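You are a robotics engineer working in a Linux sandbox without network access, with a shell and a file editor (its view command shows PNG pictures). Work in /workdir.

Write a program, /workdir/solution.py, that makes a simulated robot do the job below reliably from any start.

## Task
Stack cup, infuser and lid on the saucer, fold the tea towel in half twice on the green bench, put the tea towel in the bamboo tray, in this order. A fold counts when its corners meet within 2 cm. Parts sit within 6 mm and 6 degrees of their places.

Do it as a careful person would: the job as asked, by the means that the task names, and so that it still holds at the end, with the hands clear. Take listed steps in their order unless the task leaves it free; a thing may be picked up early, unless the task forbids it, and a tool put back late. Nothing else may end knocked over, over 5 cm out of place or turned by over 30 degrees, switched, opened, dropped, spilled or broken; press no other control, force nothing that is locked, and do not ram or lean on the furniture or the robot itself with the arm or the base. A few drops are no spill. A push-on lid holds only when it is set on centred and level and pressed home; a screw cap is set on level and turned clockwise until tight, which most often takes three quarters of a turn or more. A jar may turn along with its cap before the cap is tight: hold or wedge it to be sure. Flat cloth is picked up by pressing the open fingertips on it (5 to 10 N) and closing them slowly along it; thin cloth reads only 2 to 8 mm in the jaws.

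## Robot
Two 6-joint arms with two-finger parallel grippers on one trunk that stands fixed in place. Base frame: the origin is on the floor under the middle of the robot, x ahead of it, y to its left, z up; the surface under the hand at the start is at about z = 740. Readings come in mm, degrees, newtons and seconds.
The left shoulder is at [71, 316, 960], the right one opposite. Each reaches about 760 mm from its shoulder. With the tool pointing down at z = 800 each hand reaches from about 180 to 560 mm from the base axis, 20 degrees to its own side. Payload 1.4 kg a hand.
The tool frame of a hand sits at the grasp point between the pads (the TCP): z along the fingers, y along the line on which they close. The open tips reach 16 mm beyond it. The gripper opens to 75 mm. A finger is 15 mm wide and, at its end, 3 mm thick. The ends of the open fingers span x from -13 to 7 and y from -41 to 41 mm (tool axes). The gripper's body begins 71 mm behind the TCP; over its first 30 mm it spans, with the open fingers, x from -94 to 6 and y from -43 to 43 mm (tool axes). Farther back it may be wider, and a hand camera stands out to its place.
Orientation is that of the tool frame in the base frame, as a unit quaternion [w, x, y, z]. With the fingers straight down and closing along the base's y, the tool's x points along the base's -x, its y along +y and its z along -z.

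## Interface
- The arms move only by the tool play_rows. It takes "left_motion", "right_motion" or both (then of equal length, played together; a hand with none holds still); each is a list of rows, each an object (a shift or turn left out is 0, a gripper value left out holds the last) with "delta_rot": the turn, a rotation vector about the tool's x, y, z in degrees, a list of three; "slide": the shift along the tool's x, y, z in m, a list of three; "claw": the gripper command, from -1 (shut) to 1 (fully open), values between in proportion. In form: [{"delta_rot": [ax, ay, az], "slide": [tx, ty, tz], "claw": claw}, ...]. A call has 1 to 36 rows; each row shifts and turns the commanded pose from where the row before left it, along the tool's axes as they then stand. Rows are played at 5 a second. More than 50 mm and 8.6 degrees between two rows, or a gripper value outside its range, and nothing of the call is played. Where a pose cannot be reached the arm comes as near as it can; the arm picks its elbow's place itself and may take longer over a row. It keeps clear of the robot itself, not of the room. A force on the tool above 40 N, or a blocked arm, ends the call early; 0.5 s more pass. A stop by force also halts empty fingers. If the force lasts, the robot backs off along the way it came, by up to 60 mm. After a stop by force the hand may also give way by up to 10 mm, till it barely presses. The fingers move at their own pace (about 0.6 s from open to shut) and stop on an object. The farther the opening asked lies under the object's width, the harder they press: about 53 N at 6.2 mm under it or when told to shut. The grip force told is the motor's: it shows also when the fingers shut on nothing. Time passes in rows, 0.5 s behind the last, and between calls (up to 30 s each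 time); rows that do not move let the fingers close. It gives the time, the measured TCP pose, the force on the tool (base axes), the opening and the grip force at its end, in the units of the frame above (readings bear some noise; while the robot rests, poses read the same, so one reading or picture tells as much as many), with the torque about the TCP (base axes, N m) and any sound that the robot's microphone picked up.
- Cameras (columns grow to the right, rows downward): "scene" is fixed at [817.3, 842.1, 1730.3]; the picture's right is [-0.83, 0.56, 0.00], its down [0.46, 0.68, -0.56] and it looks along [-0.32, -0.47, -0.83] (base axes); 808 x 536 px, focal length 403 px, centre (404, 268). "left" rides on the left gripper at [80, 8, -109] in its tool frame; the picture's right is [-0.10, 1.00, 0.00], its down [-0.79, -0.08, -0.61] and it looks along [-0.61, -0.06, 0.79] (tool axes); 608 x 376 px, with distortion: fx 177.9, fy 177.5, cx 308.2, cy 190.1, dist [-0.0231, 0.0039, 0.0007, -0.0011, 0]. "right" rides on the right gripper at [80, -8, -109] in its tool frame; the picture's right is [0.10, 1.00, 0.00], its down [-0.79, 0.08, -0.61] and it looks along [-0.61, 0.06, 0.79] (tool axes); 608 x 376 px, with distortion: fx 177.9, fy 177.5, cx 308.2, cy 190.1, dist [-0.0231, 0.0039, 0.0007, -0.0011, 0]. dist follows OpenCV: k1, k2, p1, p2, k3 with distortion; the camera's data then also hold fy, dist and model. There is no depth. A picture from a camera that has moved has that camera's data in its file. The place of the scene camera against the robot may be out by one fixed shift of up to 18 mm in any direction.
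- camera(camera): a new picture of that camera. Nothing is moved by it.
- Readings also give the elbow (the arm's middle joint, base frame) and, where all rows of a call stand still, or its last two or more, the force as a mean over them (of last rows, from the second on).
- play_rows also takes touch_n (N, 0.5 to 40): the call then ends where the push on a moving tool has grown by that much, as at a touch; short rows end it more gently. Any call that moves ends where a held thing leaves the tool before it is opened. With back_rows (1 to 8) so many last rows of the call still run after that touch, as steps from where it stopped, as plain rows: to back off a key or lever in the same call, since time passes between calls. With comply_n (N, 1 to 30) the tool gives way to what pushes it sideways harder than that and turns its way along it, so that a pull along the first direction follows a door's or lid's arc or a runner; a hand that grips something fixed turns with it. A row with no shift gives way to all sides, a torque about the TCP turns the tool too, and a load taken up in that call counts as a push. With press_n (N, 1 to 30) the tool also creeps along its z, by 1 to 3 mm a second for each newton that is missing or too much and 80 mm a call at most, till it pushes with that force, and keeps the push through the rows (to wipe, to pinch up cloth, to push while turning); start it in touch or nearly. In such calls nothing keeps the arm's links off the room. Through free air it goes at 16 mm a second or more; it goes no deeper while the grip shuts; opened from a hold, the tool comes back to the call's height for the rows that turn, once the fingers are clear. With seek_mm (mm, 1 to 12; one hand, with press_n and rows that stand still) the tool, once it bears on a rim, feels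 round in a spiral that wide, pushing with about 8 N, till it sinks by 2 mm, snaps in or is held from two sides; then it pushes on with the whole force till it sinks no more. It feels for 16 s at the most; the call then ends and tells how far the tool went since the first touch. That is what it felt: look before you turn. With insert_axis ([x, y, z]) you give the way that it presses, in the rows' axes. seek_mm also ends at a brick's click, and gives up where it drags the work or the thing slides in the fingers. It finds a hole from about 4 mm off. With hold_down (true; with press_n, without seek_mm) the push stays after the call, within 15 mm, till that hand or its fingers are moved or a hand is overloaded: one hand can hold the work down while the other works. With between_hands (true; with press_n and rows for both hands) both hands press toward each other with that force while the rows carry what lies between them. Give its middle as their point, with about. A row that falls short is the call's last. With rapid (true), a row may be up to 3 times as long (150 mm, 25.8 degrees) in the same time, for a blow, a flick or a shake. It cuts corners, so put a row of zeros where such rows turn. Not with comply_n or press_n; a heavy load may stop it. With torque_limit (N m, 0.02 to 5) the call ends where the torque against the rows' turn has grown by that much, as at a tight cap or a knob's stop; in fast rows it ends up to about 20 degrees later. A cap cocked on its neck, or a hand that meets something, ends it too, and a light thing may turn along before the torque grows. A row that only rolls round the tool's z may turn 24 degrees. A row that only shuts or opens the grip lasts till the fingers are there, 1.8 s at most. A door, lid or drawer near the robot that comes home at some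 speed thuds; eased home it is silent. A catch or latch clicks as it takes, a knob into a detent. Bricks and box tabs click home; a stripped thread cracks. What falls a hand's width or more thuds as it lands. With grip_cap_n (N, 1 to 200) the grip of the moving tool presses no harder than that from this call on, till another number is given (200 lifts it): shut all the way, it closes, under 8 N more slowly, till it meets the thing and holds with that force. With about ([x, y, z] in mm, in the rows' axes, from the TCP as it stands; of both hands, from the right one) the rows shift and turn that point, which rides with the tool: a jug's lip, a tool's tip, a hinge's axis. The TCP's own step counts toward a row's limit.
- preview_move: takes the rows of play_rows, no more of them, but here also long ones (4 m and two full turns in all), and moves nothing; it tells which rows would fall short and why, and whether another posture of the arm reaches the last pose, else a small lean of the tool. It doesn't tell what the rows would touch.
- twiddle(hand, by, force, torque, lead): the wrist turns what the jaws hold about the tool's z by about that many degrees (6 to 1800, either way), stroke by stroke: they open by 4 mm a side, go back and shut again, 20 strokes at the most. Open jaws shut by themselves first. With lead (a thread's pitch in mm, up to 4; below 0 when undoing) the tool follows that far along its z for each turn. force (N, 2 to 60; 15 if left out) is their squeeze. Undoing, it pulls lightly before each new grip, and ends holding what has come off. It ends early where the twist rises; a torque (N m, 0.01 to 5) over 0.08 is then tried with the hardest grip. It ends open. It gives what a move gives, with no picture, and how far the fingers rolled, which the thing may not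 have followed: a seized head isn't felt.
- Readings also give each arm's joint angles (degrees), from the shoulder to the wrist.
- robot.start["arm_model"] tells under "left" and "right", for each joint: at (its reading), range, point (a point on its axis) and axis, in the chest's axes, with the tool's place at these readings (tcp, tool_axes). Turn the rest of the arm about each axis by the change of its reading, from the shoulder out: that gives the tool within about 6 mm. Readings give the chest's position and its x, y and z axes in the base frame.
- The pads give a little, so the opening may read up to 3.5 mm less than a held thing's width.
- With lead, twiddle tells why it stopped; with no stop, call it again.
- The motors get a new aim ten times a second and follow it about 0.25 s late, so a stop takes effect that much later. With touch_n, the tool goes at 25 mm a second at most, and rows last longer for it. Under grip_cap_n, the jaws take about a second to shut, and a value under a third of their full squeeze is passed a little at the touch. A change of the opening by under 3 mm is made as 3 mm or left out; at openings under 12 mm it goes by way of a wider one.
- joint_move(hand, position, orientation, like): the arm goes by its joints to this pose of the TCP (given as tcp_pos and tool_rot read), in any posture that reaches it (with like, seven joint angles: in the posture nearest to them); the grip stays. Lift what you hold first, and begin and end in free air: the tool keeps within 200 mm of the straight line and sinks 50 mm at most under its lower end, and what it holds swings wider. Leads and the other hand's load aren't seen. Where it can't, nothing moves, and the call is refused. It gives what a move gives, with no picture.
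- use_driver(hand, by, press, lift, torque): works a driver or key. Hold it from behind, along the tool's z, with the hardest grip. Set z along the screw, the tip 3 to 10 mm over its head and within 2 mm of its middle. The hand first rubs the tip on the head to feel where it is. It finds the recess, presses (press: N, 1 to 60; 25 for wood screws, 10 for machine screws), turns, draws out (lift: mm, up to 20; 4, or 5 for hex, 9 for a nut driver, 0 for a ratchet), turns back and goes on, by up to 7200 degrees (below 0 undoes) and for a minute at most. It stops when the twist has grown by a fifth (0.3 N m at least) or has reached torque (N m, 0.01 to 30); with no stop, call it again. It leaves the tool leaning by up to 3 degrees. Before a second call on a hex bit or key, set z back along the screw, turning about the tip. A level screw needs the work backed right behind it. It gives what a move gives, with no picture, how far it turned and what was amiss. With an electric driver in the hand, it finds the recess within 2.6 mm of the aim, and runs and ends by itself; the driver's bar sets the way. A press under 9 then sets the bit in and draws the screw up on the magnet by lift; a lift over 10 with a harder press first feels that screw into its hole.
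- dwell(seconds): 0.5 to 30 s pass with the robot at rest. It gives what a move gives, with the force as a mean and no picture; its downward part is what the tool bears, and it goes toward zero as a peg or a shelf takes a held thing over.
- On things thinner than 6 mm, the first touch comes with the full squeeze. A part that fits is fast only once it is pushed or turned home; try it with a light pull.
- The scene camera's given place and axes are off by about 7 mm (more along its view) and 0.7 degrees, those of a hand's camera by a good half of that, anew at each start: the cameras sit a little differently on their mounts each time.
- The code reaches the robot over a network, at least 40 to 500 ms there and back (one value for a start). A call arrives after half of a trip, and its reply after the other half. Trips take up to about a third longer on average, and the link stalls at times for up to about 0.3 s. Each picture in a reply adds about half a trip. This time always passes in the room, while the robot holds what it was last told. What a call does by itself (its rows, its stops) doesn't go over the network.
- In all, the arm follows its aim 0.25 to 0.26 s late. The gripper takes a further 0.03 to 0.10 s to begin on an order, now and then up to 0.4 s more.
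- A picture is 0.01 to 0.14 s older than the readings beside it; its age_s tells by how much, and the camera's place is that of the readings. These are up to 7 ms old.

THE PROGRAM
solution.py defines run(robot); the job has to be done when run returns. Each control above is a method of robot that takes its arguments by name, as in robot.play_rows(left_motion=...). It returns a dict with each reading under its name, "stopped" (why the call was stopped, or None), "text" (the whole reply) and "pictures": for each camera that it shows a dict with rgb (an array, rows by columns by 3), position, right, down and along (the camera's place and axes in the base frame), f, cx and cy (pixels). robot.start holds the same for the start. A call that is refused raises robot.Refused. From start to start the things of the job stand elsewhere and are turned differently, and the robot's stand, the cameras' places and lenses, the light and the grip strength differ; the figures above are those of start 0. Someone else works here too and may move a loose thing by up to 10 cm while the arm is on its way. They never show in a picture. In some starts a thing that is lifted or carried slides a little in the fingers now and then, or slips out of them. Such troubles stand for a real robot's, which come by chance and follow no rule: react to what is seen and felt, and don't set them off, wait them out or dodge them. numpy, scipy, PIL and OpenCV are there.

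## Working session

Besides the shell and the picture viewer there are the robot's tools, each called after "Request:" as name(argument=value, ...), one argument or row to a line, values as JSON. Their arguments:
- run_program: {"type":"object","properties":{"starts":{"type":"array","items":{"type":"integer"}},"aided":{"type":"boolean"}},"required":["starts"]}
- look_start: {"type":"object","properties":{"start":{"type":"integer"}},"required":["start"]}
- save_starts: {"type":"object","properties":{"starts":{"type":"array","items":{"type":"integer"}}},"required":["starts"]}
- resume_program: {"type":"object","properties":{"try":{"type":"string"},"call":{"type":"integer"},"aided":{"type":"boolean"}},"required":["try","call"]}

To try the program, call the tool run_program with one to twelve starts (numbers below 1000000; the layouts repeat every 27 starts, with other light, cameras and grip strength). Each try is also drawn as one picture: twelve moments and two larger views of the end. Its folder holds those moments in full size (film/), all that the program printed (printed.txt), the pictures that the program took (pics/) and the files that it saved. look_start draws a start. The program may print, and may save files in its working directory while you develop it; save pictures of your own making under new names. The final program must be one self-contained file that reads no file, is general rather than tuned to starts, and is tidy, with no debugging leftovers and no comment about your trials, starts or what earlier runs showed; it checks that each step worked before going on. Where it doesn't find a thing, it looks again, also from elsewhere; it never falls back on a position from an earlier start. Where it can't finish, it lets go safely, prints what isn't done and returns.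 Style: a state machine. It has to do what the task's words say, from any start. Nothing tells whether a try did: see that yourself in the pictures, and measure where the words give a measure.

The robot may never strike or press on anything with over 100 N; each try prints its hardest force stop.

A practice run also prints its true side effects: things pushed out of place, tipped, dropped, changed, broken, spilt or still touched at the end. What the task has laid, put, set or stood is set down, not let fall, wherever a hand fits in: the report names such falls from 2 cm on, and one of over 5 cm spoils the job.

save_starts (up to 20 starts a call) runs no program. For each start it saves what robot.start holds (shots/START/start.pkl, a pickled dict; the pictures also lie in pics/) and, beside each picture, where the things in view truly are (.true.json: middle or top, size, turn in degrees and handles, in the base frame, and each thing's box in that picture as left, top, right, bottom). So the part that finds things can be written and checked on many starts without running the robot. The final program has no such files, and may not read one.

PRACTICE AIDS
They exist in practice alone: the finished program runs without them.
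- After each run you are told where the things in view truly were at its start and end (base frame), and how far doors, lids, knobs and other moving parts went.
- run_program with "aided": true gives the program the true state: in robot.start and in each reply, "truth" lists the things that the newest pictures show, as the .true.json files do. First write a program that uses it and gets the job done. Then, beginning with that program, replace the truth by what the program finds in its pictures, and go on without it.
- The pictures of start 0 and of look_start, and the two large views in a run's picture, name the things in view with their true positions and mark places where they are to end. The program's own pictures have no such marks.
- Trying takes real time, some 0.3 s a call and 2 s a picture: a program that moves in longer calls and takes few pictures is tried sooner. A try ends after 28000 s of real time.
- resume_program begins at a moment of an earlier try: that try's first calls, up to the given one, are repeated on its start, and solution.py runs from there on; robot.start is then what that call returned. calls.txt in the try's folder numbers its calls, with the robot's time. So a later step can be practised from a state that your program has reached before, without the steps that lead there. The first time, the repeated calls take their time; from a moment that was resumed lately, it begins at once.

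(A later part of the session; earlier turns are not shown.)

Request:
resume_program(
  try="096_start17",
  call=106,
  aided=true,
)

```text
start 17: the program ran to its end; ended at 124 s after 17 calls; force stops 0; side effects: none; picture: runs/097_start17/film.png
truly, at the start (base frame, mm): saucer middle [460.0, 343.0, 748.0], turned -80.0 degrees; infuser cup middle [242.0, 377.0, 776.0], turned 62.0 degrees; steel infuser middle [599.0, 383.0, 769.0], turned 141.0 degrees; cup lid middle [731.0, 358.0, 755.0], turned 56.0 degrees; tea towel middle [378.0, -3.0, 741.0], its own corners [[230.0, -234.0, 741.0], [540.0, -228.0, 741.0], [529.0, 230.0, 741.0], [215.0, 221.0, 743.0]], 99% lying open; green bench top [545.0, 0.0, 740.0], turned -90.0 degrees; linen tray top [395.0, -370.0, 745.0], turned -90.0 degrees; bamboo tray middle [395.0, -370.0, 755.0], turned -90.0 degrees
truly, at the end (base frame, mm): saucer middle [460.0, 343.0, 748.0], turned -80.0 degrees; infuser cup middle [242.0, 377.0, 776.0], turned 62.0 degrees; steel infuser middle [599.0, 383.0, 769.0], turned 141.0 degrees; cup lid middle [731.0, 358.0, 755.0], turned 56.0 degrees; tea towel middle [403.0, -21.0, 745.0], its own corners [[311.0, 88.0, 743.0], [312.0, 74.0, 741.0], [328.0, 68.0, 741.0], [313.0, 78.0, 746.0]], 27% lying open; green bench top [545.0, 0.0, 740.0], turned -90.0 degrees; linen tray top [395.0, -370.0, 745.0], turned -90.0 degrees; bamboo tray middle [395.0, -370.0, 755.0], turned -90.0 degrees
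VARIANT dict(run='096_start17',call=106,do='l2',pts=((209,167,0),(185,135,.2),(120,99,.5),(75,52,.8),(50,26,1),(35,24,1),(20,22,1),(10,12,1),(0,5,1)))
[[-1, -1, -1, 5, 13, 20, 26, 21, 21, 21, 17], [0, 0, 0, 6, 14, 22, 23, 23, 18, 18, 18]]
108 209 167 163 x [4,-14,-15,2] y [15,11,0,2] z [18,17,20,22]
110 50 26 27 x [142,137,121,140] y [7,-2,-10,-2] z [3,1,1,4]
112 35 24 22 x [145,140,125,142] y [7,-4,-11,-2] z [3,1,1,5]
114 20 22 24 x [144,141,126,142] y [10,-2,-10,0] z [3,1,1,6]
116 10 12 13 x [146,145,129,144] y [6,-8,-15,-4] z [3,1,1,6]
118 0 5 10 x [144,143,127,142] y [5,-9,-16,-5] z [3,1,1,6]
off 120 outer[15,-10,-5] inner[1,-14,-2] x[-2,-1,15,0] y[10,-4,-10,0] gap 26 772.0
```

Request:
resume_program(
  try="096_start17",
  call=106,
  aided=true,
)

```text
start 17: the program ran to its end; ended at 121 s after 17 calls; force stops 0; side effects: none; picture: runs/098_start17/film.png
truly, at the start (base frame, mm): saucer middle [460.0, 343.0, 748.0], turned -80.0 degrees; infuser cup middle [242.0, 377.0, 776.0], turned 62.0 degrees; steel infuser middle [599.0, 383.0, 769.0], turned 141.0 degrees; cup lid middle [731.0, 358.0, 755.0], turned 56.0 degrees; tea towel middle [378.0, -3.0, 741.0], its own corners [[230.0, -234.0, 741.0], [540.0, -228.0, 741.0], [529.0, 230.0, 741.0], [215.0, 221.0, 743.0]], 99% lying open; green bench top [545.0, 0.0, 740.0], turned -90.0 degrees; linen tray top [395.0, -370.0, 745.0], turned -90.0 degrees; bamboo tray middle [395.0, -370.0, 755.0], turned -90.0 degrees
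truly, at the end (base frame, mm): saucer middle [460.0, 343.0, 748.0], turned -80.0 degrees; infuser cup middle [242.0, 377.0, 776.0], turned 62.0 degrees; steel infuser middle [599.0, 383.0, 769.0], turned 141.0 degrees; cup lid middle [731.0, 358.0, 755.0], turned 56.0 degrees; tea towel middle [391.0, -14.0, 745.0], its own corners [[469.0, 101.0, 741.0], [473.0, 97.0, 745.0], [469.0, 86.0, 746.0], [459.0, 88.0, 741.0]], 26% lying open; green bench top [545.0, 0.0, 740.0], turned -90.0 degrees; linen tray top [395.0, -370.0, 745.0], turned -90.0 degrees; bamboo tray middle [395.0, -370.0, 755.0], turned -90.0 degrees
VARIANT dict(run='096_start17',call=106,do='l2',way=-1,trail=40,pts=((209,167,0),(185,135,.1),(120,99,.4),(75,52,.8),(50,26,1),(35,24,1),(20,22,1),(10,12,1),(0,5,1)))
[[1, 1, 5, 4, 15, 28, 35, 35, 35, 35, 35], [0, 0, 5, 4, 15, 29, 37, 37, 37, 37, 37]]
108 209 167 163 x [-15,1,2,-12] y [13,8,-3,-1] z [16,13,17,20]
110 50 26 25 x [137,144,141,126] y [11,6,-2,-2] z [1,4,6,1]
112 35 24 21 x [140,145,142,129] y [13,9,0,-1] z [1,4,6,1]
114 20 22 22 x [140,145,142,129] y [13,9,1,0] z [1,4,6,1]
116 10 12 14 x [142,147,143,132] y [15,11,2,2] z [1,4,6,1]
118 0 5 10 x [144,148,144,133] y [14,9,-2,0] z [2,5,6,1]
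off 120 outer[10,-2,5] inner[4,-4,4] x[10,14,10,0] y[13,9,-2,0] gap 17 773.0
```

```bash
cd /workdir; ls; wc -l src/*.py dev/*.py
```

```text
dev
pics
runs
shots
solution.py
src
start0
   207 src/a_geometry.py
   382 src/b_pictures.py
   170 src/c_parts.py
    69 src/d_outlines.py
   206 src/e_body.py
   278 src/f_stack.py
   307 src/g_towel.py
     9 dev/build.py
    27 dev/cloth_only.py
  1621 dev/core.py
    46 dev/ev.py
    36 dev/fit2.py
    32 dev/fit3.py
    37 dev/fitk.py
    56 dev/gt.py
    13 dev/gt3.py
    48 dev/hooks.py
    72 dev/lib0.py
    26 dev/rec.py
    36 dev/shape.py
    44 dev/tutil.py
    73 dev/x1.py
    16 dev/x2.py
    29 dev/x3_endover.py
   146 dev/x4.py
    50 dev/x5.py
    71 dev/x6.py
   116 dev/xp.py
   204 dev/xq.py
    27 dev/xr.py
  4454 total
```

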